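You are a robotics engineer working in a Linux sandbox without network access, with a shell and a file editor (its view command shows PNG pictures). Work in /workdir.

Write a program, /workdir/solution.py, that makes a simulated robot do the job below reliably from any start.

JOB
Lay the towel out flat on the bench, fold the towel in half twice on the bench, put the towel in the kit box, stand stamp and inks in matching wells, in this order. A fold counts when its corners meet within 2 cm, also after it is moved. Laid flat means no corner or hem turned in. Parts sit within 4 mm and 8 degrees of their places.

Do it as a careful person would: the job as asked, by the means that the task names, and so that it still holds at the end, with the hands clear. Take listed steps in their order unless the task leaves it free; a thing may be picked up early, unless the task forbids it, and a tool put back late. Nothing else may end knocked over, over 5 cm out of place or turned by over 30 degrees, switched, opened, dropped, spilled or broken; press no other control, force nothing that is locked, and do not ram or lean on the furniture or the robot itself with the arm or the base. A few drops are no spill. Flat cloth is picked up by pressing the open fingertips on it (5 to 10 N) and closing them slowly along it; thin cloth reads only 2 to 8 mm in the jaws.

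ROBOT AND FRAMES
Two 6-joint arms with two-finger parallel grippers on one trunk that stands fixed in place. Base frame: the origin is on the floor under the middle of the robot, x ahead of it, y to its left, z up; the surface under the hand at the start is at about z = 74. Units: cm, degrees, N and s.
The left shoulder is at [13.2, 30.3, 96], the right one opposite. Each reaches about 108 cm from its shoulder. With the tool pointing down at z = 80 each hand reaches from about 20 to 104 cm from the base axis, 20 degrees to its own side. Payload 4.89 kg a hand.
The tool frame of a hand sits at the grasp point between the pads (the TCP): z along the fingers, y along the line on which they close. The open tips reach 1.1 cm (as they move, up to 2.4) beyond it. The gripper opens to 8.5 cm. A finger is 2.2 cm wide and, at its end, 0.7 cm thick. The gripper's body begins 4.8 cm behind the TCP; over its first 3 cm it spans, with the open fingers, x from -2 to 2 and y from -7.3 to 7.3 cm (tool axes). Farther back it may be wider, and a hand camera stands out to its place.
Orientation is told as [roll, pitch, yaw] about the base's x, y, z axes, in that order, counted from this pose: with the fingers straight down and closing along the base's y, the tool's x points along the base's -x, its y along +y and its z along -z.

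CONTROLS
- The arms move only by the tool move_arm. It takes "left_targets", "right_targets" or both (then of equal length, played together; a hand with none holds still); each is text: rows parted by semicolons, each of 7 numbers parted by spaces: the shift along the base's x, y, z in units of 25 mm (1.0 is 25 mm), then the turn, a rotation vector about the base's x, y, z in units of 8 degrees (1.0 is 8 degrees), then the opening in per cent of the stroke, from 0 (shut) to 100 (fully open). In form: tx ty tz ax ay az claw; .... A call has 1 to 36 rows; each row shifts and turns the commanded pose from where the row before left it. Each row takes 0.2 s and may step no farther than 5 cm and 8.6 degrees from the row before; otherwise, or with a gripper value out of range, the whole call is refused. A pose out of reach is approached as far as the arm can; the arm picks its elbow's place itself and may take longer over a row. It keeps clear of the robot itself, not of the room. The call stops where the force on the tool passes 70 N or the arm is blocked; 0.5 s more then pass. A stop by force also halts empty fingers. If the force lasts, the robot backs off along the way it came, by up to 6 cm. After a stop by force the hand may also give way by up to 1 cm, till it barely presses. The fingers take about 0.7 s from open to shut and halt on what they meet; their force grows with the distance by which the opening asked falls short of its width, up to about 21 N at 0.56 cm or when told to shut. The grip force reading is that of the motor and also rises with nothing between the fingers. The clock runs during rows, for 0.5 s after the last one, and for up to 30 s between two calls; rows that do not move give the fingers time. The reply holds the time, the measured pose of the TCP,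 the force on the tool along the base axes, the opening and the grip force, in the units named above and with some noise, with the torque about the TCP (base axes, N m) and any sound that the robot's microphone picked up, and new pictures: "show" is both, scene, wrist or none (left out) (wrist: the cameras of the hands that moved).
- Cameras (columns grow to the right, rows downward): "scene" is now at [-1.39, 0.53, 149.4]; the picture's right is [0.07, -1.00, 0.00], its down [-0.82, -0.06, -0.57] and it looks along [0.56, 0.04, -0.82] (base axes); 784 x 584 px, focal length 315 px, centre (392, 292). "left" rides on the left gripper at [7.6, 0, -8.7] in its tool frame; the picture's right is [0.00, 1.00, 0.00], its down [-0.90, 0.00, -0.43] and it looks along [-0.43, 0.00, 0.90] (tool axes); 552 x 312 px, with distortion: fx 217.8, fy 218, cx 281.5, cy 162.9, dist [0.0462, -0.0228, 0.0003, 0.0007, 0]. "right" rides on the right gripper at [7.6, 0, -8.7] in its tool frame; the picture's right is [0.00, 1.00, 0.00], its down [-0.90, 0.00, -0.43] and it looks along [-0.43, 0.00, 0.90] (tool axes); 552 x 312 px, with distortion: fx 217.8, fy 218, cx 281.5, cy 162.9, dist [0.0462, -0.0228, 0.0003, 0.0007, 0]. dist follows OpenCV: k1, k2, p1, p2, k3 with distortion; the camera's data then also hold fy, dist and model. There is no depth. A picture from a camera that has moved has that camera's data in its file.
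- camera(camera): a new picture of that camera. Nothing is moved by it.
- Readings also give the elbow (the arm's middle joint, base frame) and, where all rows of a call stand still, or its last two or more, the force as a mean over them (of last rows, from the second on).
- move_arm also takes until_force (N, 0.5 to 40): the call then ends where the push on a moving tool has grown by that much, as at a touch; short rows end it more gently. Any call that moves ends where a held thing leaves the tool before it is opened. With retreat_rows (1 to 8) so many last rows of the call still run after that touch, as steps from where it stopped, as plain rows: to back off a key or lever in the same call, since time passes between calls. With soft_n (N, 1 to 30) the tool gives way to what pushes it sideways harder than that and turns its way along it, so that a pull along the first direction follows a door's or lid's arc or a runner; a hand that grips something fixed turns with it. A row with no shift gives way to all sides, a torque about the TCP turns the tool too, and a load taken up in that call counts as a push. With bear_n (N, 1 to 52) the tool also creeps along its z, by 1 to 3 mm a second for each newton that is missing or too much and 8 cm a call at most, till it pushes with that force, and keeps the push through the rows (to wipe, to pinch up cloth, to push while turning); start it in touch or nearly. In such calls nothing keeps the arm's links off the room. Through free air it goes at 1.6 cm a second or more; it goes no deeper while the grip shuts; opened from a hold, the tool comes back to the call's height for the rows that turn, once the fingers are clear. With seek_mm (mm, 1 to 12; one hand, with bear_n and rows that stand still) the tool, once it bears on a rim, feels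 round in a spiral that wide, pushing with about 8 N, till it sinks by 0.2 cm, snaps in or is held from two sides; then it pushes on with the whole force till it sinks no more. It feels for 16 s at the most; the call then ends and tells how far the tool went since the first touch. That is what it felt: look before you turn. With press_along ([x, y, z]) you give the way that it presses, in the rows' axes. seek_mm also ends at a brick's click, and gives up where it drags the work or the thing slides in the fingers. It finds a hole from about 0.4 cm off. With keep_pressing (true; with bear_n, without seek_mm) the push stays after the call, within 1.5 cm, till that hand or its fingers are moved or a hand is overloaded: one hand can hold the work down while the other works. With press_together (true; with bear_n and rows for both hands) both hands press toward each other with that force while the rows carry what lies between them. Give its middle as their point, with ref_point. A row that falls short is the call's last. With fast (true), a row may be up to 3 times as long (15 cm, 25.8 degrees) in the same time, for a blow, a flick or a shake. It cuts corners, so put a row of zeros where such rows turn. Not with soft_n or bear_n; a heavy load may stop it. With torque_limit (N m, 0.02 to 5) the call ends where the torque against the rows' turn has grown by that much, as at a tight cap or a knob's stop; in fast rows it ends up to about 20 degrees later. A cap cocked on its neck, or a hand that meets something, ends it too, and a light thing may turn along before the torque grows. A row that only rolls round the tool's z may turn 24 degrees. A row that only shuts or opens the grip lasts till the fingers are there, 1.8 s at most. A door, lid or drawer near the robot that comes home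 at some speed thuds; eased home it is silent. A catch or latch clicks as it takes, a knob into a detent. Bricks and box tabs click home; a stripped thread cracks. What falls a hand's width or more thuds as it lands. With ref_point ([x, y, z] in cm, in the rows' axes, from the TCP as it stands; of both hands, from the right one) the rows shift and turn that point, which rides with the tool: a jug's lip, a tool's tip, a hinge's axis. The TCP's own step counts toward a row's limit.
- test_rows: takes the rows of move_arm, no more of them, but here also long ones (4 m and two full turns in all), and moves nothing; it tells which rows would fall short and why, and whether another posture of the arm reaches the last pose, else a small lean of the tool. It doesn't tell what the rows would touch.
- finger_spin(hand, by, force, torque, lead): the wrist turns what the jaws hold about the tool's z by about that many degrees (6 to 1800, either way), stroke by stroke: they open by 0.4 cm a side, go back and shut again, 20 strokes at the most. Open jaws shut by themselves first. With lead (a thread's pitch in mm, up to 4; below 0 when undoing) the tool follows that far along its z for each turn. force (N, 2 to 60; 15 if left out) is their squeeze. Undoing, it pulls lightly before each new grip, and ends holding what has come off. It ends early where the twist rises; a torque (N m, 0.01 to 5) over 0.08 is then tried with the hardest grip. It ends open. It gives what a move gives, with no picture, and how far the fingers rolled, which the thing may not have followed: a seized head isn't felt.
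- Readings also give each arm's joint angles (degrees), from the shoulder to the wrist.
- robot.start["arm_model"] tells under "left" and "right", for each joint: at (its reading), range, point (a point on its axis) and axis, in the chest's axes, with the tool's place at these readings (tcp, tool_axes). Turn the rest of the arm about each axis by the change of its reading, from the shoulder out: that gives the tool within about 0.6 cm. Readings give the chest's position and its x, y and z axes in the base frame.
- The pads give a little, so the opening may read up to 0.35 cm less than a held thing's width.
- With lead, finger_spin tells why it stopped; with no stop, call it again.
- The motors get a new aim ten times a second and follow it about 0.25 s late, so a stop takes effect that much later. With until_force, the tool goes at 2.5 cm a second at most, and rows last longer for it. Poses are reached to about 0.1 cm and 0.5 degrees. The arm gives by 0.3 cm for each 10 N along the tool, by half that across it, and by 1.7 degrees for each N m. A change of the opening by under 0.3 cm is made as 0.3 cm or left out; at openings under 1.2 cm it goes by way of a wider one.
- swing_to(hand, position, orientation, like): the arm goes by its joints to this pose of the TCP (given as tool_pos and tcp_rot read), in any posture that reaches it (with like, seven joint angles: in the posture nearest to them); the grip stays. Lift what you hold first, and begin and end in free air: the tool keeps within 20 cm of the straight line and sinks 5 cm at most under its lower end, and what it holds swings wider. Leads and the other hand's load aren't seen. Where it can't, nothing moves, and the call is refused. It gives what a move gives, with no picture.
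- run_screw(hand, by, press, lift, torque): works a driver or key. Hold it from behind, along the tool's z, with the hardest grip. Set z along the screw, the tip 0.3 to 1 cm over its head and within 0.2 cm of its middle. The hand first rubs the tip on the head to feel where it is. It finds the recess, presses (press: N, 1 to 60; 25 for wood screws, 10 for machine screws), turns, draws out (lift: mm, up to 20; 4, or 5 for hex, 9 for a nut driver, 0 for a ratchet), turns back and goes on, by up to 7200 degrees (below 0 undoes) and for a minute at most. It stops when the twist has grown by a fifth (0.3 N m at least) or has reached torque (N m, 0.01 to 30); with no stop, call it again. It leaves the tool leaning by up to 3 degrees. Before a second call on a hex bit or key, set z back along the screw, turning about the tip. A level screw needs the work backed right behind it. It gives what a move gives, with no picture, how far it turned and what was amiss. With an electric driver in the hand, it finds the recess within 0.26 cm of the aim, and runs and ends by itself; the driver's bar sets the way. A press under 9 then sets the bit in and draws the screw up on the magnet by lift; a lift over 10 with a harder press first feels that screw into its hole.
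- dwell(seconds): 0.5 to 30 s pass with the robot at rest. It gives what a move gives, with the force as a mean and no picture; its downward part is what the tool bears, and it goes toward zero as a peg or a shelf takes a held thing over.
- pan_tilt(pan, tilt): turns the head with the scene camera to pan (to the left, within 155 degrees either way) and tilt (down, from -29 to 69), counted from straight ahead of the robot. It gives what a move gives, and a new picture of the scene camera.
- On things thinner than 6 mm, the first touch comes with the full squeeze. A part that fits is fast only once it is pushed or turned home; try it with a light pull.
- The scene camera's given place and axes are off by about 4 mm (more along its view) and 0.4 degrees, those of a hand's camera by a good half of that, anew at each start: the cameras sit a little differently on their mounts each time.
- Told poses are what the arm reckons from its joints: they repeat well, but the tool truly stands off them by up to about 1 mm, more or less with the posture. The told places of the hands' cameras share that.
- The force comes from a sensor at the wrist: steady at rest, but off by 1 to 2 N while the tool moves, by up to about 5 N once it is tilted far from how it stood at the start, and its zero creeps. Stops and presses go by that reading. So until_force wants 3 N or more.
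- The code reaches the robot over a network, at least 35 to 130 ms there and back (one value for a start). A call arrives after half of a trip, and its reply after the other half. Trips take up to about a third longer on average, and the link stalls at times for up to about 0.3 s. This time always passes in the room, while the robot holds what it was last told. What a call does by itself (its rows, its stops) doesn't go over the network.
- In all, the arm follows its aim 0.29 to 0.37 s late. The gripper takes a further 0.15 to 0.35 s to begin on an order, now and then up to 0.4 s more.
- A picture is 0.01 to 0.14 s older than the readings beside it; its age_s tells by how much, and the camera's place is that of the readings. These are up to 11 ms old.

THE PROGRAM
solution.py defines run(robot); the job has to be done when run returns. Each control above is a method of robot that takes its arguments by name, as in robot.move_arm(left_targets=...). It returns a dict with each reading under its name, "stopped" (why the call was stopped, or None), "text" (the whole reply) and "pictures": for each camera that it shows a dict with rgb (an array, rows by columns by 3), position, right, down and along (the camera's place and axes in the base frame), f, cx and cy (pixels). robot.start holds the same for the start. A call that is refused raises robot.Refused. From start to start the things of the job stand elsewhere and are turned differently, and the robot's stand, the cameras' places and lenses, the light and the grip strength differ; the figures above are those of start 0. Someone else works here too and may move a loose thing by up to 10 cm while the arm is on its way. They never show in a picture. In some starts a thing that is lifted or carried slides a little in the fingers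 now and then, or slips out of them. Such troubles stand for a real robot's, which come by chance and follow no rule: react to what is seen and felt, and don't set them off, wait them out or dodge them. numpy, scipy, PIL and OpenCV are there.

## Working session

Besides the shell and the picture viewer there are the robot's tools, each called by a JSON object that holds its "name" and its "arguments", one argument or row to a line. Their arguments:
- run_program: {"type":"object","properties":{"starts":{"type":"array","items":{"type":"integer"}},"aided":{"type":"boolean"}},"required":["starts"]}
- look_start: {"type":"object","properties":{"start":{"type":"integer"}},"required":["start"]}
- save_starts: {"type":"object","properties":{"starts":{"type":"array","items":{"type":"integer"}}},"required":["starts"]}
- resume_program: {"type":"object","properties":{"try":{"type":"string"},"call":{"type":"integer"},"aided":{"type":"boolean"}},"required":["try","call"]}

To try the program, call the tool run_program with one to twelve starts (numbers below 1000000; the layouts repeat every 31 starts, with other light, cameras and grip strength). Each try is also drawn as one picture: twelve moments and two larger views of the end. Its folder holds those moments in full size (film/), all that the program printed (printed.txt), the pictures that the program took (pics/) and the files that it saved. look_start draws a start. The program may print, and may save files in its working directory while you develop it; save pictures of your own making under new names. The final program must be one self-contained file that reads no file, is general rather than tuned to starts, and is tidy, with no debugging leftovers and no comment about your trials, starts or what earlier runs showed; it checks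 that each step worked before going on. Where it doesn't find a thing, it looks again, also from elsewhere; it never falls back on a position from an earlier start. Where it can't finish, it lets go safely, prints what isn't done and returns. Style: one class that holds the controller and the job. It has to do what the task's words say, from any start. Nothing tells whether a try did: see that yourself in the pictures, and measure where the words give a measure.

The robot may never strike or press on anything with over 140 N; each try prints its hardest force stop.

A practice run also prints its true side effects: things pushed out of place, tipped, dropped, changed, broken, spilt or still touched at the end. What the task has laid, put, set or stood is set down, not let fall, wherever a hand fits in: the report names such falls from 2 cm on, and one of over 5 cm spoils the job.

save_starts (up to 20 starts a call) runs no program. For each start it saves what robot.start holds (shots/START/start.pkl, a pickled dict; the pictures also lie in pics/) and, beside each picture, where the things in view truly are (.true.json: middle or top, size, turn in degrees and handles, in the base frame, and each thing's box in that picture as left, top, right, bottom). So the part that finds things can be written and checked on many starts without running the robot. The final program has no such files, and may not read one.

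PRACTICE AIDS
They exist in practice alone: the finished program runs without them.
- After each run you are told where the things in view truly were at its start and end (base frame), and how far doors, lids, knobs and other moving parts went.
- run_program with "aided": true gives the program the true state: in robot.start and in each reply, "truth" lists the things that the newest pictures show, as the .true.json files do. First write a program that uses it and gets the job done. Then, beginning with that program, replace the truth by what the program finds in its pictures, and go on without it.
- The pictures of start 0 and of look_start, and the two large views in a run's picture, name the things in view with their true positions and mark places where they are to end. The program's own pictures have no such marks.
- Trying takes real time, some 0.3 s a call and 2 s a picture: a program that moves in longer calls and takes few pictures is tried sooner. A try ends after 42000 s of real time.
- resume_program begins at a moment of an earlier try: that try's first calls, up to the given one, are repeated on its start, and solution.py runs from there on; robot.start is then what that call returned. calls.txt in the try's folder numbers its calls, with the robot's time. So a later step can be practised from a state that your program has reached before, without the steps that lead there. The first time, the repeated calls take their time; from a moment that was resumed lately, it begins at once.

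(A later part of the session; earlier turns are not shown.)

```bash
cd /workdir && cp -r src src_bak_157 && printf 'def run(robot):\n    print("time check")\n' > solution.py && cat src/60_fold.py
```

```text
    # ------------------------------------------------------------------ folding and boxing
    # Both hands pinch up the ends of a crease and lift it, so that the two halves hang side by
    # side.  Drawn along as they come down, the hems trail out evenly and lie on each other.

    def checked(self, shape, long, tolerance):
        """The outline of the folded towel, which has to be a clean rectangle of this length.

        The tolerance grows as the time for folding the towel anew runs out.
        """
        leeway = np.interp(self.state["time"] / TOWEL_TIME, (0.4, 0.75, 0.8), (0.0, 0.3, 1.5))
        misfits = [self.misfit(shape, *size) for size in permutations((long, PAD_SHORT))]
        if np.subtract(misfits, tolerance).max(axis=1).min() > leeway:
            raise RuntimeError("its corners don't meet")
        return shape

    def crease_of(self, shape, heading, layers):
        """The line to lift an outline by, across the side that runs most nearly along a heading."""
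        corners = self.box_round(shape).corners
        sides = np.roll(corners, -1, axis=0) - corners
        sides = (sides - np.roll(sides, 2, axis=0)) / 2
        heading += self.wrap(self.heading(max(sides, key=np.linalg.norm)) - heading, 90)
        length, width = ((sides @ self.toward(heading + turn)).max() for turn in (0, 90))
        return self.crease_at(corners.mean(axis=0), heading, length, width, layers)

    def crease_at(self, centre, heading, length, width, layers):
        """The line to lift a towel by: its middle line, or its last crease once it has four layers.

        Of the depth that the towel will have behind that line, a drop hangs from the fingertips.
        """
        ahead, depth = (length / 2 - CREASE_BITES[4], length) if layers == 4 else (0.0, length / 2)
        return SimpleNamespace(middle=centre + ahead * self.toward(heading), heading=heading,
                               layers=layers, sense=int(layers == 4), width=width, depth=depth, sidestep=0.0, hem=1,
                               span=width - 2 * GRIP_INSETS[layers], drop=depth - CREASE_BITES[layers])

    def crease_after(self, plan):
        """The next line to lift the towel by, once it is halved as planned."""
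        crease, turn = plan.crease, 90 * (plan.crease.layers == 1)
        return self.crease_at(self.middle_on(crease, plan.berth), plan.berth.heading + turn,
                              crease.width, crease.depth, 2 * crease.layers)

    def middle_on(self, crease, berth):
        return berth.end + (crease.depth / 2 - crease.drop) * self.toward(berth.heading)

    def fold_lengthwise(self, shape):
        """Fold the flat towel into a long strip.  Gives the crease for the second fold."""
        missing = self.box_round(shape).missing
        plan = self.plan_lift(self.crease_of(shape, self.site.angle, 1))
        self.pick_up(plan, self.pinch_ridge)
        self.fly(plan)
        self.find_box()
        self.mark_obstacles()
        shape = self.checked(self.find_towel(), TOWEL_LONG, ROUGH_TOLERANCE)
        crease = self.crease_of(shape, self.crease_after(plan).heading, 2)
        self.press_strip(crease)
        # The fuller of the two upper corners is the one to go underneath: it is less apt to turn in.
        crease.sense = np.sign(missing @ [1, -1, 1, -1])
        return self.scan_strip(crease, STRIP_TOLERANCE)

    def out_to_hem(self, crease, shape):
        """The crease, made longer so that it ends on the hem."""
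        out = crease.hem * self.toward(crease.heading + 90)
        more = self.rim(shape, crease.middle + crease.span / 2 * out, out) - HEM_INSET
        return self.changed(crease, middle=crease.middle + more / 2 * out, span=crease.span + more,
                            sidestep=crease.sidestep + crease.hem * more / 2)

    def rim(self, shape, point, out):
        """How far out an outline passes a point."""
        along, across = ((shape.outline[~shape.cut] - point) @ np.column_stack([self.leftward(out), out])).T
        across = across[(abs(along) < 2.5) & (abs(across) < 6)]
        if not len(across):
            raise RuntimeError("the towel is not where it was")
        return float(np.median(across))

    def scan_strip(self, crease, tolerance):
        """The crease across the strip, found anew from straight above both of its ends."""
        way = self.toward(crease.heading % 180)
        self.travel({hand: self.overhead(hand, crease.middle + SIDE[hand] * PAD_LONG * way,
                                         self.heading(-SIDE[hand] * way)) for hand in HANDS}, opening=STROKE)
        shape = self.checked(self.completed(list(map(self.picture, HANDS)), crease.middle),
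                             TOWEL_LONG, tolerance)
        return self.out_to_hem(self.changed(self.crease_of(shape, crease.heading, 2), sense=crease.sense), shape)

    def press_strip(self, crease):
        """Dab along the strip's folded side, so that it stays sharp."""
        way = self.toward(crease.heading % 180)
        middle = crease.middle + (crease.width / 2 - DAB_INSET) * self.toward(crease.heading - 90)
        for along in DABS:
            self.dab({hand: middle + (along + SIDE[hand] * 11.6) * way for hand in HANDS}, way, 0.08)
        self.lift(HANDS, 5)

    def dab(self, spots, way, height):
        """Press the cloth down to a height with the open fingertips, round a spot for each hand."""
        stands = self.cheapest({hand: list(self.dabbing_stands(hand, spot, way, height))
                                for hand, spot in spots.items()}, WIDE_OPENING)
        if stands is None:
            return
        if any(abs(stand.pose - self.pose(hand)).max() > 7.5 for hand, stand in stands.items()):
            self.travel({hand: self.raised(stand.pose, 2.6) for hand, stand in stands.items()}, opening=WIDE_OPENING)
        self.play({hand: [self.shifted(self.pose(hand), z=stand.pose[2] + 2.6),
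                          *(self.raised(stand.pose, by) for by in (2.6, 0.6, 0, 0))]
                   for hand, stand in stands.items()}, [1, 2, 1, 1, 2])

    def dabbing_stands(self, hand, point, way, height):
        """The poses in which both open fingertips bear on the cloth round a point."""
        for pose in self.stances(hand, point, way, 0.0, WIDE_OPENING):
            sloping, _, upright = abs(self.turn_of(pose).as_matrix()[2])
            pose[2] += FINGERTIP_HALVES[0] * sloping - self.shortening(WIDE_OPENING) * upright + height
            yield SimpleNamespace(pose=pose, cost=np.hypot(*pose[4:6]) + abs(pose - self.pose(hand))[3:].sum() / 2)

    def fold_across(self, crease):
        """Fold the strip in half.  Gives the crease to carry it by."""
        plan = self.take_strip(crease)
        self.fly(plan)
        shape = self.checked(self.find_towel(36), PAD_LONG, PAD_TOLERANCE)
        # The loose corners splay out as they hang, so their side gets more room in the box.
        crease = self.crease_of(shape, plan.berth.heading, 4)
        return self.out_to_hem(self.changed(crease, hem=plan.sense, sidestep=-0.4 * plan.sense), shape)

    def take_strip(self, crease):
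        """Pinch up the strip's middle until both hems stay in the jaws.  Gives the plan to follow."""
        for _ in range(8):
            plan = self.plan_lift(crease)
            if self.pick_up(plan, self.pinch_ridge):
                return plan
            self.move({hand: [self.shifted(self.pose(hand), z=BENCH_Z + 1)] for hand in HANDS}, step=1.0)
            self.release_ridge(3.0)
            self.stretch(crease)
            crease = self.scan_strip(crease, ROUGH_TOLERANCE)
        raise RuntimeError("the towel's lower layer would not stay in the jaws")

    def stretch(self, crease):
        """Draw a ridge flat again, from as far out on both sides of it as the arms can."""
        way = self.toward(crease.heading % 180)
        for reach in (17, 13, 10):
            if self.shove({hand: crease.middle + SIDE[hand] * np.outer([reach, reach + 3.3], way)
                           for hand in HANDS}, rows=6):
                break

    def box_towel(self, crease):
        """Lift the folded towel by its last crease into the bay, and see that it lies inside."""
        self.find_box()
        plan = self.plan_lift(crease)
        self.pick_up(plan, self.pinch_crease)
        self.fly(plan)
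        self.find_box()
        shape = self.checked(self.find_towel(36), PAD_LONG, PAD_TOLERANCE)
        if self.depth_in_bay(shape.outline).min() < -1.5:
            raise RuntimeError("the towel hangs over the wall of the box")

    def berths_for(self, crease):
        """Places to lay a crease, the handiest first."""
        if crease.layers == 4:
            return self.berths_in_bay()
        berths = [*self.berths_at_brink(crease), *self.berths_by_box(crease), *self.berths_on_bench(crease)]
        return sorted(berths, key=lambda berth: berth.trouble)[:15]

    def berths_in_bay(self):
        """The ways into the bay: over a wall, or else straight down."""
        return [SimpleNamespace(end=self.box.bay + (BAY_REACH - CREASE_BITES[4]) * way, heading=self.heading(way),
                                floor=TRAY_Z, profile=OVER_WALL[skip:], trouble=6.0 * skip + self.drift(way))
                for skip in (0, 1) for way in (-self.box.along, self.box.along)]

    def drift(self, way):
        """What speaks against drawing cloth over the box's wall this way: the box follows a little."""
        return max((self.box.centre - self.box_home) @ way, 0) ** 2

    def berths_at_brink(self, crease):
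        """Berths onto which the towel is drawn over the near edge of the bench."""
        out, brink = self.bench.edges[2]
        if -brink < BRINK_ROOM:
            return []
        ends = (brink - crease.drop - 2.5 - crease.layers) * out + np.outer(np.arange(-60, 60), self.leftward(out))
        return self.rated(crease, ends, self.heading(-out), OVER_BRINK, crease.drop - 1)

    def berths_by_box(self, crease):
        """Berths onto which the strip is drawn out of the bay, over a wall."""
        for way, half in zip((self.box.along, self.box.across), BAY_HALVES * (crease.layers == 2)):
            if half:
                ends = self.box.bay + np.outer([half + crease.drop + 4.0], way)
                yield from self.rated(crease, ends, self.heading(way), OVER_WALL, crease.drop - 2, 1 + self.drift(way))

    def berths_on_bench(self, crease):
        """Berths with no edge before them, where the lowest layer is apt to end a little short."""
        ends = self.bench.grid.points[::3, ::3, :2].reshape(-1, 2)
        ends = ends[(np.linalg.norm(ends - crease.middle, axis=1) < 45) & (self.elbow_room(ends) > 0)]
        for turn in range(-180, 180, 15):
            trouble = 3.0 * crease.layers + (self.wrap(turn, 180) / (90 * crease.layers)) ** 2
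            yield from self.rated(crease, ends, crease.heading + turn, WITH_SWING, crease.drop + 12, trouble)

    def rated(self, crease, ends, heading, profile, run, trouble=0.0):
        """The berths at the best of these ends, by their room over a run and their reach."""
        way, along = self.toward(heading), self.toward(heading + 90)
        bite, (right, side_wall) = crease.depth - crease.drop, self.bench.edges[3]
        patch = (PATCH * [run + bite, crease.width] + [(bite - run) / 2, 0]) @ [way, along]
        again = self.middle_on(crease, SimpleNamespace(end=ends, heading=heading))
        margins = [self.elbow_room(ends[:, None] + patch).min(axis=1) - 2.5]
        for hand, arm in self.arms.items():
            own = ends + SIDE[hand] * along[1] * crease.span / 2 * along - arm.base[:2]
            spans = np.linalg.norm([own, own - (crease.drop + profile[0][1]) * way], axis=2)
            margins += [*0.6 * (100 - spans), *0.6 * (spans - NEAREST_HOLD),
                        0.5 * (92 - np.linalg.norm(again - arm.base[:2], axis=1)),
                        side_wall - (own + arm.base[:2]) @ right - 20]
        trouble += (np.exp(-0.6 * np.array(margins)).sum(axis=0)
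                    + np.linalg.norm(ends - run * way - crease.middle, axis=1) / 300)
        for _ in range(3 if crease.layers == 1 else 1):
            best = trouble.argmin()
            if margins[0][best] > -2:
                yield SimpleNamespace(end=ends[best], heading=heading, floor=BENCH_Z, profile=profile,
                                      trouble=trouble[best])
            trouble[np.linalg.norm(ends - ends[best], axis=1) < 4] = np.inf

    @staticmethod
    def strain(hold):
        return sum(grip.cost for grip in hold.values())

    def holds_on(self, crease):
        """The ways for both hands to stand on the ends of a crease, the most upright first."""
        line, holds = np.array([*crease.middle, BENCH_Z + 1.0, crease.heading, 0.0]), []
        for side in (1, -1):
            ways = [[list(self.posed(hand, self.first_leanings(crease, side * SIDE[hand], turn), line))
                     for turn in (-90, 90)] for hand in HANDS]
            holds += [self.cheapest(dict(zip(HANDS, options)), RIDGE_OPENING) for options in product(*ways)]
        return sorted(filter(None, holds), key=self.strain)

    @staticmethod
    def first_leanings(crease, end, turn):
        """The ways to pinch one end of a crease, with the fingers leaning along it."""
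        slack = 14 if crease.layers > 1 and end == crease.hem else 20
        return [SimpleNamespace(offset=end * crease.span / 2, turn=turn, lean=lean, pinched=lean, tilt=0,
                                cost=(lean / slack) ** 2, pose=None) for lean in range(-35, 36, 7)]

    def next_leanings(self, grip, wish):
        """The ways to go on from a grip: leaning nearly as it pinched, and tilted nearly as wished."""
        for bend, tilt in product((0, -9, 9, -18, 18), grip.tilt + np.arange(-30, 31, 10)):
            cost = (bend / 12) ** 2 + ((tilt - wish) / (45 - abs(wish) / 2)) ** 2 + ((tilt - grip.tilt) / 70) ** 2
            yield self.changed(grip, lean=grip.pinched + bend, tilt=tilt, cost=cost)

    def posed(self, hand, grips, line):
        """Those of these grips on a line (x, y, z, heading) that the arm can take, with their poses."""
        way = self.toward(line[3])
        along = self.leftward(way)
        for grip in grips:
            upright = self.at(line[:2] + grip.offset * along, line[2], line[3] + grip.turn, grip.lean * along)
            tilting = self.turn_of(self.at(line, 0.0, 0.0, -grip.tilt * way))
            pose = self.unwound(hand, self.pose_of(upright[:3], tilting * self.turn_of(upright)))
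            if self.manageable(hand, pose, grip.pose):
                yield self.changed(grip, pose=pose)

    def flight(self, crease, berth, turn):
        """The lines by which a crease rises, turns by this much on its way, and lands on a berth."""
        way, heading = self.toward(berth.heading), crease.heading + turn
        sense = np.sign(way @ self.toward(heading))
        end = berth.end + crease.sidestep * self.toward(heading + 90)
        landing = [[*end - (back * crease.drop + more_back) * way,
                    berth.floor + up * crease.drop + more_up, heading, sense * tilt]
                   for back, more_back, up, more_up, tilt in berth.profile]
        count = int(max(abs(turn) / 22, self.gap(crease.middle, landing[0]) / 14)) + 1
        lines = np.linspace([*crease.middle, 0.0, crease.heading, 0.0], landing[0], 4 * count + 1)
        under = lines[:, :2] + np.multiply.outer(np.linspace(-0.5, 0.5, 7) * crease.span, self.toward(lines[:, 3] + 90).T)
        lines[:, 2] = ndimage.maximum_filter1d(self.ground(under, 3.5).max(axis=0), 7) + crease.drop + 2
        return np.vstack([lines[::4], landing])

    def plan_lift(self, crease):
        plan = self.easiest_lift(crease, 60.0, crease.layers < 4)
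        if plan is None:
            raise RuntimeError("the two hands can't carry the towel from where it lies")
        return plan

    def easiest_lift(self, crease, budget, look_ahead):
        """The way to lift and lay a crease that is easiest, counting the lift to follow; or None."""
        best, firsts = None, self.holds_on(crease)
        for berth in self.berths_for(crease):
            for plan in self.flights(crease, berth, firsts, budget):
                if look_ahead and plan.cost < budget:
                    sequel = self.easiest_lift(self.crease_after(plan), min(budget - plan.cost, 25.0), False)
                    plan.cost += sequel.cost + self.narrowness(sequel.crease) if sequel else 25.0
                if plan.cost < budget:
                    best, budget = plan, 0.9 * plan.cost - 0.3
        return best

    def narrowness(self, crease):
        """What speaks against a crease's place: a little off it, the hands might find no hold."""
        return sum(3.0 for way in self.toward(np.arange(0, 360, 90)).T
                   if not self.holds_on(self.changed(crease, middle=crease.middle + 2.5 * way)))

    def flights(self, crease, berth, firsts, budget):
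        """The series of holds that take a crease to a berth.

        Their sense is 1 if the half that lies ahead of the crease comes to lie underneath, else -1.
        """
        turns = {sense: self.wrap(berth.heading - crease.heading + 90 * (1 - sense)) for sense in (1, -1)}
        for (sense, turn), first in product(turns.items(), firsts):
            holds, lines = [first], self.flight(crease, berth, turn)
            cost = berth.trouble + 2 * self.strain(first) + (turn / 120) ** 2 + 4.0 * (sense == -crease.sense)
            cost += 2.0 * (lines[:, 2].max() > TRAY_Z + STAMP_HEIGHT + crease.drop)
            while cost < budget and len(holds) <= len(lines) and abs(turn) < 150:
                line = lines[len(holds) - 1]
                holds.append(self.cheapest({hand: list(self.posed(hand, self.next_leanings(grip, line[4]), line))
                                            for hand, grip in holds[-1].items()}, 1.0))
                cost += self.strain(holds[-1]) / 3 if holds[-1] else np.inf
            if cost < budget and len(holds) > len(lines):
                yield SimpleNamespace(cost=cost, holds=holds, crease=crease, berth=berth, sense=sense)

    def pick_up(self, plan, grasp):
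        """Grasp a crease and raise it a little.  True if the jaws have kept all of its layers."""
        crease, grips = plan.crease, plan.holds[0]
        stands, least = {hand: grip.pose for hand, grip in grips.items()}, dict.fromkeys(HANDS, FIRM)
        if crease.layers > 1:
            hand = max(grips, key=lambda hand: grips[hand].offset * crease.hem)
            stands[hand], least[hand] = self.stand_on_hem(hand, stands[hand], crease), FOURFOLD
        self.travel({hand: self.aside(hand, stand) for hand, stand in stands.items()}, opening=RIDGE_OPENING)
        self.go({hand: [self.shifted(stand, z=BENCH_Z + 7)] for hand, stand in stands.items()})
        grasp(stands, crease)

        def kept():
            return all(self.width(hand) > least[hand] for hand in HANDS)

        if kept():
            self.play({hand: 2 * [self.raised(self.pose(hand), 2.0)] for hand in HANDS}, [3, 8])
        return kept()

    def stand_on_hem(self, hand, pose, crease):
        """The pose for a pinch on the hems, made exact by a close look."""
        out = crease.hem * self.toward(crease.heading + 90)
        self.travel({hand: self.overhead(hand, pose[:2], pose[3])}, over=BENCH_Z + 6, opening=STROKE)
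        shape = self.silhouette([self.picture(hand)], pose, 30, 0.1)
        inset = HEM_INSET + np.interp(pose[4:6] @ out, (-21, 0, 21), (0.4, 0, -0.7))
        return self.shifted(pose, (self.rim(shape, pose[:2], out) - inset) * out)

    def fly(self, plan):
        """Lift the crease that the hands have pinched, and lay it on its berth."""
        height = max(BENCH_Z + 6, *(self.pose(hand)[2] + 1 for hand in HANDS))
        self.go({hand: [self.at(self.pose(hand), height, grip.pose[3], grip.pose[4:6])]
                 for hand, grip in plan.holds[0].items()}, step=1.0)
        if min(map(self.width, HANDS)) < FIRM:
            raise RuntimeError("a hand has not got hold of the towel")
        paths = {hand: np.array([hold[hand].pose for hold in plan.holds]) for hand in HANDS}
        share = TAUTNESS + self.gap(*map(self.pose, HANDS)) / plan.crease.span - 1
        stretch = share / 2 * (paths["left"] - paths["right"]) * [1, 1, 0, 0, 0, 0]
        paths = {hand: path + SIDE[hand] * stretch for hand, path in paths.items()}
        count = len(plan.berth.profile)
        self.carry({hand: path[1:-count] for hand, path in paths.items()}, step=2.0, ease=6)
        self.towel_near = self.middle_on(plan.crease, plan.berth)
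        land = self.swing_down if plan.berth.profile is WITH_SWING else self.draw_down
        land({hand: path[-count:] for hand, path in paths.items()})
        self.release_ridge(1.8 if plan.crease.layers == 1 else 5.0)

    def swing_down(self, paths):
        """Swing the hems back as they come down: landing upright, the lowest would turn under."""
        swings = {hand: [high + (low - high) * [ahead, ahead, down, ahead, ahead, ahead] for ahead, down in SWING]
                  for hand, (high, low, *_) in paths.items()}
        self.carry({hand: [paths[hand][0], swing[0]] for hand, swing in swings.items()}, step=1.6, ease=5)
        self.play({hand: self.pose(hand) + swing[1:] - swing[0] for hand, swing in swings.items()},
                  [1] * (len(SWING) - 1), fast=True)
        self.draw_down({hand: path[2:] for hand, path in paths.items()})

    def draw_down(self, paths):
        self.carry(paths, step=1.6, ease=3)

    def aside(self, hand, pose):
        """A pose above this one, and well away from the other hand."""
        return self.at(pose[:2] + 12 * self.unit(self.parked(hand)[:2] - self.parked(OTHER[hand])[:2]),
                       BENCH_Z + 13, pose[3], pose[4:6] / 2)

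    def pinch_ridge(self, poses, crease):
        """Press the open fingertips on the cloth and push it up between them."""
        self.go({hand: [self.shifted(pose, z=BENCH_Z + 2.5)] for hand, pose in poses.items()},
                opening=2 * CREASE_BITES[crease.layers])
        self.settle(poses)
        self.stroke(dict.fromkeys(poses, np.zeros(2)), 0.0, RIDGE_FORCE, (4, 9, 3))

    def pinch_crease(self, poses, crease):
        """Pin all four layers down with one finger, and sweep the crease up to it with the other."""
        way, opening = self.toward(crease.heading), CREASE_BITES[4] + 1.0
        roll = self.roll_over(PAD_THICKNESS, opening)
        poses = {hand: pose + [*opening / 2 * way, 0, 0, *-roll * way] for hand, pose in poses.items()}
        self.go({hand: [self.shifted(pose, z=BENCH_Z + 3)] for hand, pose in poses.items()}, opening=opening)
        self.settle(poses)
        self.stroke(dict.fromkeys(poses, way), 0.0, RIDGE_FORCE, (4, 9, 3), PAD_THICKNESS)

    def release_ridge(self, opening):
        """Open both hands, draw them back along the fingers, and part them."""
        self.set_jaws(HANDS, 1.8)
        poses = {hand: self.pose(hand) for hand in HANDS}
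        self.move({hand: [pose - [*7.0 * self.fingers_of(pose), 0, 0, 0], self.aside(hand, pose)]
                   for hand, pose in poses.items()}, step=2.0, opening=opening)
```

{"name": "run_program", "arguments": {
  "starts": [0],
  "aided": true
}}

```text
start 0: the program ran to its end; ended at 0 s after 0 calls; force stops 0; side effects: none; picture: runs/158_start0/film.png
truly, at the start (base frame, cm): towel middle [58.6, 82.1, 76.2], its own corners [[53.9, 94.4, 74.1], [63.9, 83.2, 74.1], [48.6, 74.0, 74.4], [61.6, 92.4, 74.1]], 18% lying open; bench top [67.3, 15.5, 74.0], turned -90.0 degrees; kit box top [43.8, 23.8, 74.5], turned -90.0 degrees; dot stamp middle [47.8, -0.6, 77.6], turned -175.0 degrees; red ink pot middle [54.4, -0.1, 76.9], turned -85.0 degrees; yellow ink pot middle [41.2, -1.1, 76.9], turned -85.0 degrees; green ink pot middle [34.6, -1.6, 76.9], turned -85.0 degrees; blue ink pot middle [60.9, 0.5, 76.9], turned -85.0 degrees; ink tray middle [47.8, -0.6, 74.5], turned -85.0 degrees; kit box middle [43.8, 20.5, 75.8], turned -90.0 degrees
truly, at the end (base frame, cm): towel middle [58.6, 82.1, 76.2], its own corners [[53.9, 94.4, 74.1], [63.9, 83.2, 74.1], [48.6, 74.0, 74.4], [61.6, 92.4, 74.1]], 18% lying open; bench top [67.3, 15.5, 74.0], turned -90.0 degrees; kit box top [43.8, 23.8, 74.5], turned -90.0 degrees; dot stamp middle [47.8, -0.6, 77.6], turned -175.0 degrees; red ink pot middle [54.4, -0.1, 76.9], turned -85.0 degrees; yellow ink pot middle [41.2, -1.1, 76.9], turned -85.0 degrees; green ink pot middle [34.6, -1.6, 76.9], turned -85.0 degrees; blue ink pot middle [60.9, 0.5, 76.9], turned -85.0 degrees; ink tray middle [47.8, -0.6, 74.5], turned -85.0 degrees; kit box middle [43.8, 20.5, 75.8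], turned -90.0 degrees
time check
```

```bash
cd /workdir && cat src/50_towel_hold.py src/55_smooth.py
```

```text
    # ------------------------------------------------------------------ handling cloth

    def plan_grips(self, tips, bite=BITES[0], held=None):
        """The best way to pinch a tip with each of these hands, beside those `held`; or None."""
        options = {hand: list(self.grips_on(hand, tip, bite)) for hand, tip in tips.items()}
        options.update({hand: [grip] for hand, grip in (held or {}).items()})
        return self.cheapest(options, bite + 0.8)

    def grips_on(self, hand, tip, bite):
        """The ways to pinch a tip that leave the wrist free to turn it as far as planned.

        One finger stands on the cloth and the other sweeps the tip toward it.
        """
        now, hem = self.pose(hand)[3], tip.hem
        for swing in (0, 15, -15, 30, -30, 42, -42):
            out = self.toward(self.heading(tip.out) + swing)
            across, turns, slant = self.leftward(out), np.zeros(2), 0.0
            if hem:
                slant = np.clip(np.degrees(np.arcsin(SIDE[hand] * out @ hem.left)), 0, 60)
                turns += hem.turn + self.wrap(self.heading(hem.out) - self.heading(out))
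                turns[1] += hem.way * SIDE[hand] * slant
            inset = 2.2 * np.sin(np.radians(swing)) * min(abs(swing) / 45, 1)
            middle = tip.point + inset * across - (bite - 0.8) / 2 * out
            for pose in self.stances(hand, middle, out, 2.0, bite + 0.8):
                twist = abs(self.posture(hand, pose).twist + turns).max()
                if twist < WRIST_RANGE:
                    cost = (abs(swing) / 30 + (np.hypot(*pose[4:6]) / 30) ** 2 + twist / 600
                            + abs(pose[3] - now) / 900)
                    yield SimpleNamespace(pose=pose, out=out, bite=bite, cost=cost, tip=tip, slant=slant,
                                          hung_yaw=pose[3] + turns[0], last_yaw=pose[3] + turns[1])

    def was_laid(self, tip):
        return any(self.gap(tip.point, place) < 6.5 for place in self.laid)

    def stances(self, hand, middle, out, roll, opening, ways=(1,)):
        """The poses that set both fingertips on the bench round a point, one further `out`.

        They lean across the jaws, away from the arm's base (way 1) or toward it (way -1).
        """
        feet = middle + np.outer((-1, 0, 1), (opening / 2 + 0.4) * out)
        if self.footing(feet) < 1.7:
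            return
        outward = self.leftward(out)
        outward *= np.sign(outward @ (middle - self.arms[hand].base[:2]))
        for yaw, way in product(self.heading(out) + np.array([-90, 90]), ways):
            lean, across = 0 if way > 0 else 7, way * outward
            while lean < MAX_LEAN:
                heel = min(lean / 12, 1.0) * across
                pose = self.at(middle + heel, BENCH_Z, yaw, lean * across - roll * out)
                easy = self.comfortable(hand, self.shifted(pose, z=BENCH_Z + 2))
                if easy and self.headroom(pose, opening) > 0.5:
                    yield self.unwound(hand, pose)
                lean += 7 if easy or way < 0 or not lean else 2

    def close_up(self, grips):
        """For each hand, a closer look at the tip that it is about to pinch."""
        poses = {hand: self.viewpoint(hand, grip.tip.point - grip.tip.out, 22, [grip.pose[3]])
                 for hand, grip in grips.items()}
        self.travel(poses, over=BENCH_Z + 8, opening=STROKE)
        return {hand: self.same_tip(self.silhouette([self.picture(hand)], grip.tip.point, 13, 0.07),
                                    grip.tip) for hand, grip in grips.items()}

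    def same_tip(self, shape, tip, within=4.0):
        """A tip seen before, moved to where a closer view shows it."""
        tips = [other for other in (self.tips_of(shape) if shape else [])
                if self.gap(other.point, tip.point) < within and other.out @ tip.out > 0.2]
        if not tips:
            raise RuntimeError("the towel is not where it was")
        same = min(tips, key=lambda other: other.blunt + self.gap(other.point, tip.point) / 3)
        return self.changed(tip, point=same.point, out=tip.out if same.out @ tip.out > 0.85 else same.out)

    def pinch(self, grips):
        """Press the open fingertips on the cloth and shut them, the inner one staying in place."""
        self.touch_down({hand: grip.pose for hand, grip in grips.items()},
                        {hand: grip.bite + 0.8 for hand, grip in grips.items()})
        self.stroke({hand: grip.out for hand, grip in grips.items()}, 0.0, 8, (4, 7, 3))
        self.lift(grips, 1.5, step=1.0)

    def touch_down(self, poses, openings):
        """Bring the hands over these poses and lower each until its fingertips rest there."""
        self.opening.update(openings)
        self.travel({hand: self.shifted(pose, z=BENCH_Z + 2.8) for hand, pose in poses.items()},
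                    over=BENCH_Z + 9)
        self.settle(poses)

    def settle(self, poses):
        for hand, pose in poses.items():
            self.move({hand: [self.shifted(pose, z=BENCH_Z - 1.2)]}, step=0.4, ease=1, until_force=3.5)

    def stroke(self, ways, opening, force, timing, thickness=0.0):
        """Bear on the cloth and move the jaws, one finger staying put and one going its way.

        `timing` counts the rows before, during and after the jaws' motion.
        """
        before, during, after = timing
        rows = {}
        for hand, way in ways.items():
            widths = np.linspace(self.opening[hand], opening, during + 1)
            widths = np.pad(widths, (before, after), "edge")
            shifts = widths / 2 - 0.005 * (-1) ** np.arange(len(widths))
            sinking = self.shortening(np.maximum(widths, widths[0]))
            changes = np.column_stack([np.outer(shifts, way), -sinking, 0 * widths,
                                       -np.outer(self.roll_over(thickness, widths), way)])
            rows[hand] = self.rows_along(hand, self.pose(hand) + changes - changes[0])
            rows[hand][:, 6] = 100 * widths[1:] / STROKE
            self.opening[hand] = opening
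        stopped = self.send(rows, bear_n=force)["stopped"]
        if stopped and during > 3 and any(abs(self.width(hand) - opening) > 1.2 for hand in ways):
            self.opening.update({hand: self.width(hand) for hand in ways})
            self.stroke(ways, opening, force, (before, during - 2, after), thickness)

    @staticmethod
    def roll_over(step, opening):
        """The roll that sets the outer fingertip lower than the inner one by this step."""
        return np.minimum(np.degrees(step / (opening + 0.7)), 16 * abs(step))

    @staticmethod
    def shortening(opening):
        """How far the fingertips draw back as the jaws open."""
        return 1.3 * (np.maximum(opening, 0) / STROKE) ** 2.5

    def lift(self, hands, by, **options):
        return self.move({hand: [self.raised(self.pose(hand), by)] for hand in hands}, **options)

    def holding(self):
        return [hand for hand in HANDS if self.opening[hand] == 0 and self.width(hand) > 0.06]

    def carry(self, paths, **options):
        """A move with cloth in the hands, which must still be there afterwards."""
        self.go(paths, **options)
        if set(paths) - set(self.holding()):
            raise RuntimeError("the towel slipped from a hand")

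    def laying_pose(self, hand, point, z, yaw, out):
        """A pose for setting an edge down with the fingers sloping along the cloth."""
        other, now = OTHER[hand], self.posture(hand, self.pose(hand)).twist
        beside = self.shifted(self.risen(other, z), point - self.pose(hand)[:2], z)
        for slope in (35, 28, 20, 10, 0):
            pose = self.leaned(hand, self.at(point, z, yaw, -slope * out))
            twist = now + self.wrap(self.posture(hand, pose).twist - now)
            excess = twist - np.clip(twist, -WRIST_RANGE, WRIST_RANGE)
            pose[3] -= excess
            if (abs(excess) < 12 and not self.posture(hand, pose).cramped
                    and not self.overhang(hand, self.shifted(pose, 2.5 * out))
                    and self.room_between({hand: pose, other: beside}) > ARM_GAP
                    and min(self.headroom(self.shifted(pose, by), 1.6) for by in (0, 2 * out)) > 0.7):
                break
        return pose

    def release(self, outs, draw=3.5):
        """Open the hands and draw them out from under the cloth."""
        self.set_jaws(outs, 1.6)
        poses = {hand: self.pose(hand) for hand in outs}
        self.move({hand: [self.shifted(pose, (draw - 1) * outs[hand], pose[2] + 0.5),
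                          self.shifted(pose, draw * outs[hand], pose[2] + 3),
                          self.at(pose[:2] + draw * outs[hand], BENCH_Z + 8, pose[3])]
                   for hand, pose in poses.items()}, step=2.5)
        self.shake_off(outs)

    def release_corners(self, hem, ahead):
        """Let go of two laid corners; one whose tip is doubled under is left standing."""
        outs = {hand: self.toward(self.pose(hand)[3] + 90) for hand in HANDS}
        outs = {hand: hem.way * np.sign(out @ ahead) * out for hand, out in outs.items()}
        self.laid = [self.pose(hand)[:2] + 1.3 * outs[hand] for hand in HANDS]
        tucked = [hand for hand in HANDS if self.width(hand) > DOUBLED and hem.way == hem.side]
        if tucked:
            self.move({hand: [self.at(self.pose(hand)[:2] + 0.7 * outs[hand], BENCH_Z + 0.5,
                                      self.pose(hand)[3])] for hand in tucked})
        self.release({hand: out * (hand not in tucked) for hand, out in outs.items()})

    def shake_off(self, hands):
        """Open wide before rising, so that no cloth stays draped on a finger."""
        self.set_jaws(hands, STROKE)
        self.lift(hands, 5)

    def put_down(self):
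        """Lower whatever cloth is held onto the bench and take the hands away."""
        poses = {hand: self.pose(hand) for hand in self.holding()}
        if any(pose[2] > BENCH_Z + (20 if self.elbow_room(pose[:2]) > 22 else 5) for pose in poses.values()):
            self.heap(max(poses, key=self.width))
        elif poses:
            self.move({hand: [self.shifted(pose, z=max(self.ground(pose, 3.0), BENCH_Z) + 3)]
                       for hand, pose in poses.items()}, step=3.0)
        self.set_jaws(HANDS, 3.0)
        self.move({hand: [self.risen(hand, BENCH_Z + 8)] for hand in HANDS})
        self.shake_off(HANDS)

    def heap(self, hand):
        """Carry the towel in one hand to the nearest free part of the bench, and lower it there."""
        pose, points = self.risen(hand, BENCH_Z + 52), self.bench.grid.points[..., :2]
        cost = np.linalg.norm(points - pose[:2], axis=2)
        cost += 9 * np.maximum(16 - np.minimum(self.bench.clear, self.bench.inside), 0)
        for arm in (self.arms["left"], self.arms[hand]):
            cost += 9 * np.maximum(abs(np.linalg.norm(points - arm.base[:2], axis=2) - 65) - 25, 0)
        self.towel_near = points.reshape(-1, 2)[cost.argmin()]
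        path = [pose, *(self.at(self.towel_near, z, pose[3]) for z in (pose[2], BENCH_Z + 4))]
        self.set_jaws([OTHER[hand]], STROKE)
        self.make_way(hand, path)
        self.move({hand: path}, step=3.0, ease=6)

    # ------------------------------------------------------------------ laying the towel flat

    def lay_flat(self, folded):
        """Work on the towel until its outline is the whole rectangle, and give that outline.

        What is folded on top is swept outward; what is tucked under comes on top when the
        towel is turned over.  A folded towel, or one that won't open, is shaken out.
        """
        areas, tolerance, draws = [], 0.95, 0
        while self.state["time"] < TOWEL_TIME:
            try:
                shape = self.find_towel()
                if self.lies_open(shape):
                    shape, flat = self.smooth_out(shape, tolerance)
                    if flat:
                        return self.square_up(shape)
                    tolerance, folded = min(tolerance + 0.05, 1.3), False
                areas.append(shape.area)
                stuck = (len(areas) > 4 and max(areas[-4:]) < 1.03 * max(areas[:-4])
                         and shape.area < 0.9 * TOWEL_AREA)
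                if folded or stuck or not self.open_up(shape):
                    areas, draws = [], draws + 1
                    loosen = self.shake_out if folded or draws % 5 == 0 else self.draw_out
                    folded = False
                    loosen(shape)
            except RuntimeError:
                self.put_down()
        raise RuntimeError("the towel would not lie flat")

    def open_up(self, shape):
        """Spread the towel by two corners, or make room for that.  False if no pair will do."""
        pairs = self.likely_pairs(shape)
        if (pairs and pairs[0].doubt < 3 and not self.best_pair(pairs[:1])
                and any(self.tug(shape, tip) for tip in pairs[0].ends)):
            return True
        grips = self.best_pair(pairs)
        if grips:
            self.spread(grips)
        return bool(grips)

    def lies_open(self, shape):
        sides, corners = self.misfit(shape, TOWEL_SHORT, TOWEL_LONG)
        return sides < 5.5 and corners < 4.2

    def draw_out(self, shape):
        """Take the likeliest corner in the left hand and trail the towel out from it."""
        def cost(grip):
            return (grip.tip.angle / 30 + 0.3 * grip.cost + 2 * self.misses_at(grip.tip)
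                    - self.gap(grip.tip.point, shape.centre) / 8)

        grips = [grip for tip in self.tips_of(shape) if self.clearance(tip.point) > 1.5
                 for grip in self.grips_on("left", tip, BITES[0])]
        if grips:
            self.take({"left": min(grips, key=cost)}, (3.4, 4.2, 5.4))
            self.trail()
        else:
            self.shake_out(shape)

    def shake_out(self, shape):
        """Lift the towel by the middle of its top layer, and set it down where it has room."""
        grips = [SimpleNamespace(hand=hand, pose=pose, out=out, bite=TOP_BITE,
                                 cost=np.hypot(*pose[4:6]) + abs(pose[3]) / 30)
                 for hand in HANDS for out in self.toward(np.arange(0, 180, 30)).T
                 for pose in self.stances(hand, shape.centre, out, 0.0, TOP_BITE + 0.8)]
        if not grips:
            raise RuntimeError("the towel is out of reach")
        grip = min(grips, key=lambda grip: grip.cost)
        self.make_way(grip.hand, [grip.pose, self.raised(grip.pose, 45)])
        self.pinch({grip.hand: grip})
        self.lift([grip.hand], 45, step=3.0)
        self.put_down()

    def misses_at(self, tip):
        return sum(self.gap(tip.point, point) < 3 for point in self.misses)

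    def take(self, grips, bites=BITES):
        """Look closely and pinch, again where a hand gets no firm hold.  Gives the grips made."""
        held = {}
        for bite in bites:
            self.misses += [grip.tip.point for hand, grip in grips.items() if hand not in held]
< truncated lines 282-337 >
... < 0.33))
        as_diagonal = 1.7 + 2 * (share > 0.5) + max(TOWEL_DIAGONAL - 7 - span, 0) / 4
        return min(as_hem, as_diagonal) + sum(0.8 * tip.blunt + 0.2 * self.misses_at(tip)
                                              for tip in (first, second))

    def likely_pairs(self, shape):
        """Pairs of tips to spread the towel by, the most promising first; rather not those just laid."""
        pairs, wide_open = [], shape.area > 0.65 * TOWEL_AREA
        for ends in combinations([tip for tip in self.tips_of(shape) if tip.angle < 147], 2):
            first, second = (tip.point for tip in ends)
            if (self.gap(first, second) > TOWEL_SHORT + 3
                    or wide_open and abs((first - second) @ self.site.left) > TOWEL_SHORT - 2):
                nearness = (shape.centre - (first + second) / 2) @ self.site.ahead
                doubt = self.doubt(shape, *ends) + wide_open * nearness / 20
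                pairs.append(SimpleNamespace(ends=ends, doubt=doubt + 1.5 * all(map(self.was_laid, ends))))
        return sorted(pairs, key=lambda pair: pair.doubt)

    def best_pair(self, pairs):
        """Grips on the most promising pair of tips that the hands can take; or None."""
        best, least = None, 4.5
        for pair in pairs:
            for left, right in permutations(pair.ends):
                if pair.doubt > least or self.unit(left.point - right.point) @ self.site.left < -0.2:
                    continue
                grips = self.plan_pair({"left": left, "right": right}, NEAR)
                if grips:
                    cost = pair.doubt + 0.1 * sum(grip.cost for grip in grips.values())
                    if cost < least:
                        best, least = grips, cost
        return best

    def tug(self, shape, tip):
        """Draw a tip toward the site if no hand has room or reach for it.  True if that was done."""
        reach = min(self.gap(tip.point, arm.base) for arm in self.arms.values())
        if (self.elbow_room(tip.point + tip.out) > 3 and reach < 95) or self.misses_at(tip) > 1:
            return False
        self.misses.append(tip.point)
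        way = self.unit(self.site.centre - tip.point)
        for depth, share, hand in product((13, 9), (0.0, 0.5, 1.0), HANDS):
            track = tip.point + depth * self.unit((1 - share) * way - share * tip.out) + np.outer((0, 6), way)
            if (cv2.pointPolygonTest(np.float32(shape.outline), tuple(track[0]), True) > 3
                    and self.elbow_room(track).min() > 3 and self.shove({hand: track})):
                return True
        return False

    def tauten(self, most, shares):
        """Draw the hands apart until the cloth pulls.  Gives the span at which it is just taut."""
        across = (self.pose("left") - self.pose("right"))[:2]
        extra = most * self.unit(across) - across
        self.move({hand: [self.shifted(self.pose(hand), SIDE[hand] * share * extra)]
                   for hand, share in shares.items()},
                  step=0.4 * max(shares.values()) ** 1.5, ease=1, until_force=3)
        return self.gap(*map(self.pose, HANDS)) - 1.2

    def spread(self, grips):
        """Hang the towel from two corners, pull it taut, and lay it on the site."""
        grips = self.take(grips)
        hem, starts = grips["left"].tip.hem, {hand: self.pose(hand) for hand in HANDS}
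        span = self.gap(*starts.values()) - 1.5
        aside, paths = min(span - TOWEL_LONG + 5, 0) / 2, {}
        for hand, grip in grips.items():
            hung = self.at(self.on_site(0, aside + SIDE[hand] * span / 2), BENCH_Z, grip.hung_yaw)
            paths[hand] = self.arc(starts[hand], hung, ((0.2, 20), (1, TOWEL_SHORT + 4)))
        self.carry(paths, step=3.5, ease=6)
        span = self.tauten(TOWEL_DIAGONAL, {"left": 1.0, "right": 0.0})
        if self.holding() == ["left"] or (span < TOWEL_SHORT and len(self.holding()) == 2):
            self.set_jaws(["right"], STROKE)
            self.trail()
            return
        berth = self.berth(grips, span)
        self.fling(grips, span, berth)
        for hand, grip in grips.items():
            places = berth.middle + SIDE[hand] * np.outer(np.arange(span / 2, 12, -0.5), berth.left)
            out = -self.toward(self.heading(berth.ahead) - SIDE[hand] * grip.slant)
            place = next((place for place in places if self.elbow_room(place + 3 * out) > 2.6), places[-1])
            last = self.laying_pose(hand, place, BENCH_Z + 1.0, grip.last_yaw + berth.turn, out)
            free = self.clearance(np.linspace(self.pose(hand), last, 12)[4:]).min() > 2.0
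            paths[hand] = self.arc(self.pose(hand), last, ((0.89, 3.0) if free else (1, 8.0), (1, 1.0)))
        self.carry(paths, step=2.5, ease=3)
        self.release_corners(hem, berth.ahead)
        self.towel_near = self.site.centre
        if span < TOWEL_LONG and hem.side == FAR:
            self.iron([SimpleNamespace(point=place, size=1.0, out=self.unit(SIDE[hand] * berth.left - berth.ahead))
                       for hand, place in zip(HANDS, self.laid)])

    def berth(self, grips, span):
        """Where to lay the line between the hands: a hem on the site, a diagonal where it has room."""
        def placed(drop, turn=0, ahead=0, left=0):
            angle = self.site.angle + turn
            return SimpleNamespace(middle=self.on_site(ahead, left) + (PAD_SHORT - drop) * self.toward(angle),
                                   ahead=self.toward(angle), left=self.toward(angle + 90), turn=turn, drop=drop)

        def trouble(berth):
            margins = []
            for hand, grip in grips.items():
                tips = berth.middle + [SIDE[hand] * (span / 2 + 2.5) * berth.left,
                                       SIDE[hand] * 9 * berth.left + berth.drop * berth.ahead]
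                twist = self.posture(hand, self.at(tips[0], BENCH_Z, 0.0)).twist + grip.last_yaw + berth.turn
                margins += [*self.elbow_room(tips) - 4, (WRIST_RANGE - abs(twist)) / 2,
                            *0.6 * (102 - np.linalg.norm(tips - self.arms[hand].base[:2], axis=1))]
            return np.exp(-0.6 * np.array(margins)).sum() + abs(berth.turn) / 60

        if span < TOWEL_LONG:
            return placed(TOWEL_SHORT - 2.2)
        return min((placed(TOWEL_AREA / TOWEL_DIAGONAL, *change)
                    for change in product(range(-28, 15, 7), range(-6, 10, 3), range(-6, 10, 3))), key=trouble)

    def fling(self, grips, span, berth):
        """Swing the hanging towel out and back down, so that its free hem lands trailing."""
        reach = min(berth.drop + 6.5, self.bench.depth - 8 - berth.middle @ self.bench.back)
        paths = {}
        for hand, grip in grips.items():
            place = berth.middle + reach * berth.ahead + SIDE[hand] * (span - 0.6) / 2 * berth.left
            farthest = self.allowed(hand, self.at(place, BENCH_Z + berth.drop + 4.3, grip.hung_yaw + berth.turn))
            paths[hand] = [self.raised(self.shifted(farthest, ahead * berth.ahead), up) for ahead, up in FLING]
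        self.carry({hand: path[:1] for hand, path in paths.items()}, step=3.0, ease=5)
        self.play({hand: self.pose(hand) + path[1:] - path[0] for hand, path in paths.items()},
                  [1] * (len(FLING) - 1), fast=True)


    # ------------------------------------------------------------------ smoothing

    def smooth_out(self, shape, tolerance):
        """Sweep out turned edges while that helps.  Gives the outline, and whether it is flat."""
        if not self.well_placed(shape) and self.slide(shape):
            shape = self.find_towel()
        totals = [np.inf, np.inf]
        while True:
            shape = self.scan(shape)
            if not self.lies_open(shape):
                return shape, False
            flaws = [flaw for flaw in self.flaws_of(shape) if flaw.size > 0.75]
            flat = all(flaw.size < tolerance for flaw in flaws)
            totals.append(sum(flaw.size for flaw in flaws))
            if not flaws or totals[-1] > 0.8 * totals[-2 if flat else -3]:
                return shape, flat
            self.iron(flaws)

    def square_up(self, shape):
        """Stretch the shorter diagonal of a towel that is pulled askew.  Gives its new outline."""
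        for _ in range(3):
            corners = self.box_round(shape).corners
            short, long = sorted((corners[[0, 2]], corners[[1, 3]]), key=lambda ends: self.gap(*ends))
            skew, way = self.gap(*long) - self.gap(*short), self.unit(short[0] - short[1])
            if skew < 0.6 or not any(
                    self.shove({hand: end + SIDE[hand] * np.outer([-inset, 0.45 + 0.4 * skew - inset], way)
                                for hand, end in zip(HANDS, short)}, rows=5) for inset in (4.5, 8, 12)):
                break
            shape = self.scan(shape)
        return shape

    def well_placed(self, shape):
        """Whether an open towel lies clear on the bench, with room for the hands at its corners."""
        room = min(self.clearance(shape.outline).min(), self.on_bench(shape.outline).min() - 1)
        return self.gap(shape.centre, self.site.centre) < 1.5 or (
            room > 1.0 and all(self.plan_pair(pair, -side) for side, pair in self.corners_of(shape).items()))

    def flaws_of(self, shape):
        """Where an open towel's corners and sides should end, which way, and how much they lack."""
        box = self.box_round(shape)
        lacks = np.maximum(np.tile([TOWEL_SHORT, TOWEL_LONG], 2) - box.sides - 0.6, 0)
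        for i, (corner, size) in enumerate(zip(box.corners, box.missing)):
            along = self.unit(box.corners[i - 3] - corner)
            out = -self.leftward(along)
            crease = shape.outline[np.linalg.norm(shape.outline - corner, axis=1) < 1.1 * size + 0.1]
            yield SimpleNamespace(point=corner, size=size,
                                  out=self.unit(corner - crease.mean(axis=0) + 0.3 * (out - along)))
            way, notch = ((shape.outline - corner) @ np.column_stack([along, -out])).T
            lack = np.interp(way, [0, box.sides[i]], [lacks[i - 1], lacks[i - 3]])
            ends = np.linspace(5, box.sides[i] - 5, 3 + i % 2)
            for first, last in zip(ends, ends[1:]):
                own = (way > first) & (way < last) & (notch < 12)
                worst = np.argmax(np.where(own, notch - 0.05 * abs(way - (first + last) / 2), -np.inf))
                yield SimpleNamespace(point=corner + way[worst] * along + lack[worst] * out, out=out,
                                      size=0.7 * (notch[worst] + lack[worst]))

    def pressings(self, hand, points):
        """The ways for the shut fingertips to go from point to point on the bench without turning."""
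        now, heading = self.pose(hand)[3], self.heading(points[1] - points[0])
        lean = 1.05 * max((self.leaned(hand, self.at(point, BENCH_Z + 2, 0.0))[4:6] for point in points),
                          key=np.linalg.norm)
        for turn in (-90, 90, 0, 180):
            pose = self.unwound(hand, self.at(points[0], BENCH_Z, heading + turn, lean))
            pose[2] += abs(self.turn_of(pose).as_matrix()[2, :2]) @ FINGERTIP_HALVES
            last = self.shifted(pose, points[1] - points[0])
            if all(self.comfortable(hand, end, 0.4) and self.headroom(end, 0.0) > 0.6
                   for end in (pose, last)):
                yield SimpleNamespace(pose=pose, last=last,
                                      cost=(turn % 180 == 0) + abs(pose[3] - now) / 300)

    def iron(self, flaws):
        """Share flaws out between the hands, and work on two at a time where there is room."""
        queues = {hand: [] for hand in HANDS}
        for flaw in flaws:
            leftish = (flaw.point - self.site.centre) @ self.site.left > 0
            for hand in HANDS if leftish else HANDS[::-1]:
                stands = list(self.ironing_stands(hand, flaw))
                if stands:
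                    queues[hand].append(stands)
                    break
        while any(queues.values()):
            options = {hand: queue[0] for hand, queue in queues.items() if queue}
            stands = self.cheapest(options, STROKE) or self.cheapest(dict([options.popitem()]), STROKE)
            self.iron_at(stands)
            for hand in stands:
                queues[hand].pop(0)

    def ironing_stands(self, hand, flaw):
        """The poses in which a hand's wide open fingers straddle a turned edge."""
        crease, behind = flaw.point - flaw.size * flaw.out, max(3.7 - flaw.size, flaw.size - 1.2)
        for swing in (0, 20, -20, 38, -38):
            out = self.toward(self.heading(flaw.out) + swing)
            for pose in self.stances(hand, crease - behind * out, out, 0.0, 6.0):
                cost = abs(swing) + np.hypot(*pose[4:6]) + abs(pose[3] - self.pose(hand)[3]) / 30
                yield SimpleNamespace(pose=pose, out=out, cost=cost, flaw=flaw)

    def iron_at(self, stands):
        """Pin the cloth with one finger, and sweep it outward with the other."""
        roll = self.roll_over(-HOVER, 1.2)
        self.touch_down({hand: stand.pose - [*3.0 * stand.out, 0, 0, *roll * stand.out]
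                         for hand, stand in stands.items()}, dict.fromkeys(stands, 1.2))
        self.stroke({hand: stand.out for hand, stand in stands.items()}, 7.2, 5, (1, 8, 4), -HOVER)
        self.lift(stands, 7, step=1.5, opening=STROKE)

    def slide(self, shape):
        """Press on both ends of the open towel and slide it onto the site.  False if it can't."""
        corners = self.box_round(shape).corners
        middle, left = corners.mean(axis=0), self.unit([1, 1, -1, -1] @ corners)
        leading = np.sign((self.site.centre - middle) @ self.site.ahead)
        for lead, half in product((9 * leading, 0, -9 * leading), (18, 13)):
            if self.shove({hand: [middle - lead * self.leftward(left) + SIDE[hand] * half * left,
                                  self.on_site(lead, SIDE[hand] * half)] for hand in HANDS}):
                self.laid = [self.on_site(*np.array([-self.leftward(left), left]) @ (place - middle))
                             for place in self.laid]
                self.towel_near = self.site.centre
                return True
        return False

    def shove(self, tracks, rows=13):
        """Press shut fingertips on the cloth and slide them from point to point, if the arms can."""
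        stands = self.cheapest({hand: list(self.pressings(hand, track)) for hand, track in tracks.items()}, 0.0)
        if stands:
            self.travel({hand: self.raised(stand.pose, 0.9) for hand, stand in stands.items()},
                        over=BENCH_Z + 8, opening=0.0)
            self.play({hand: self.pose(hand) + np.outer([0, 1, 1], stand.last - stand.pose)
                       for hand, stand in stands.items()}, [4, rows, 1], bear_n=4, press_along=[0, 0, -1])
            self.lift(stands, 7)
        return bool(stands)
```

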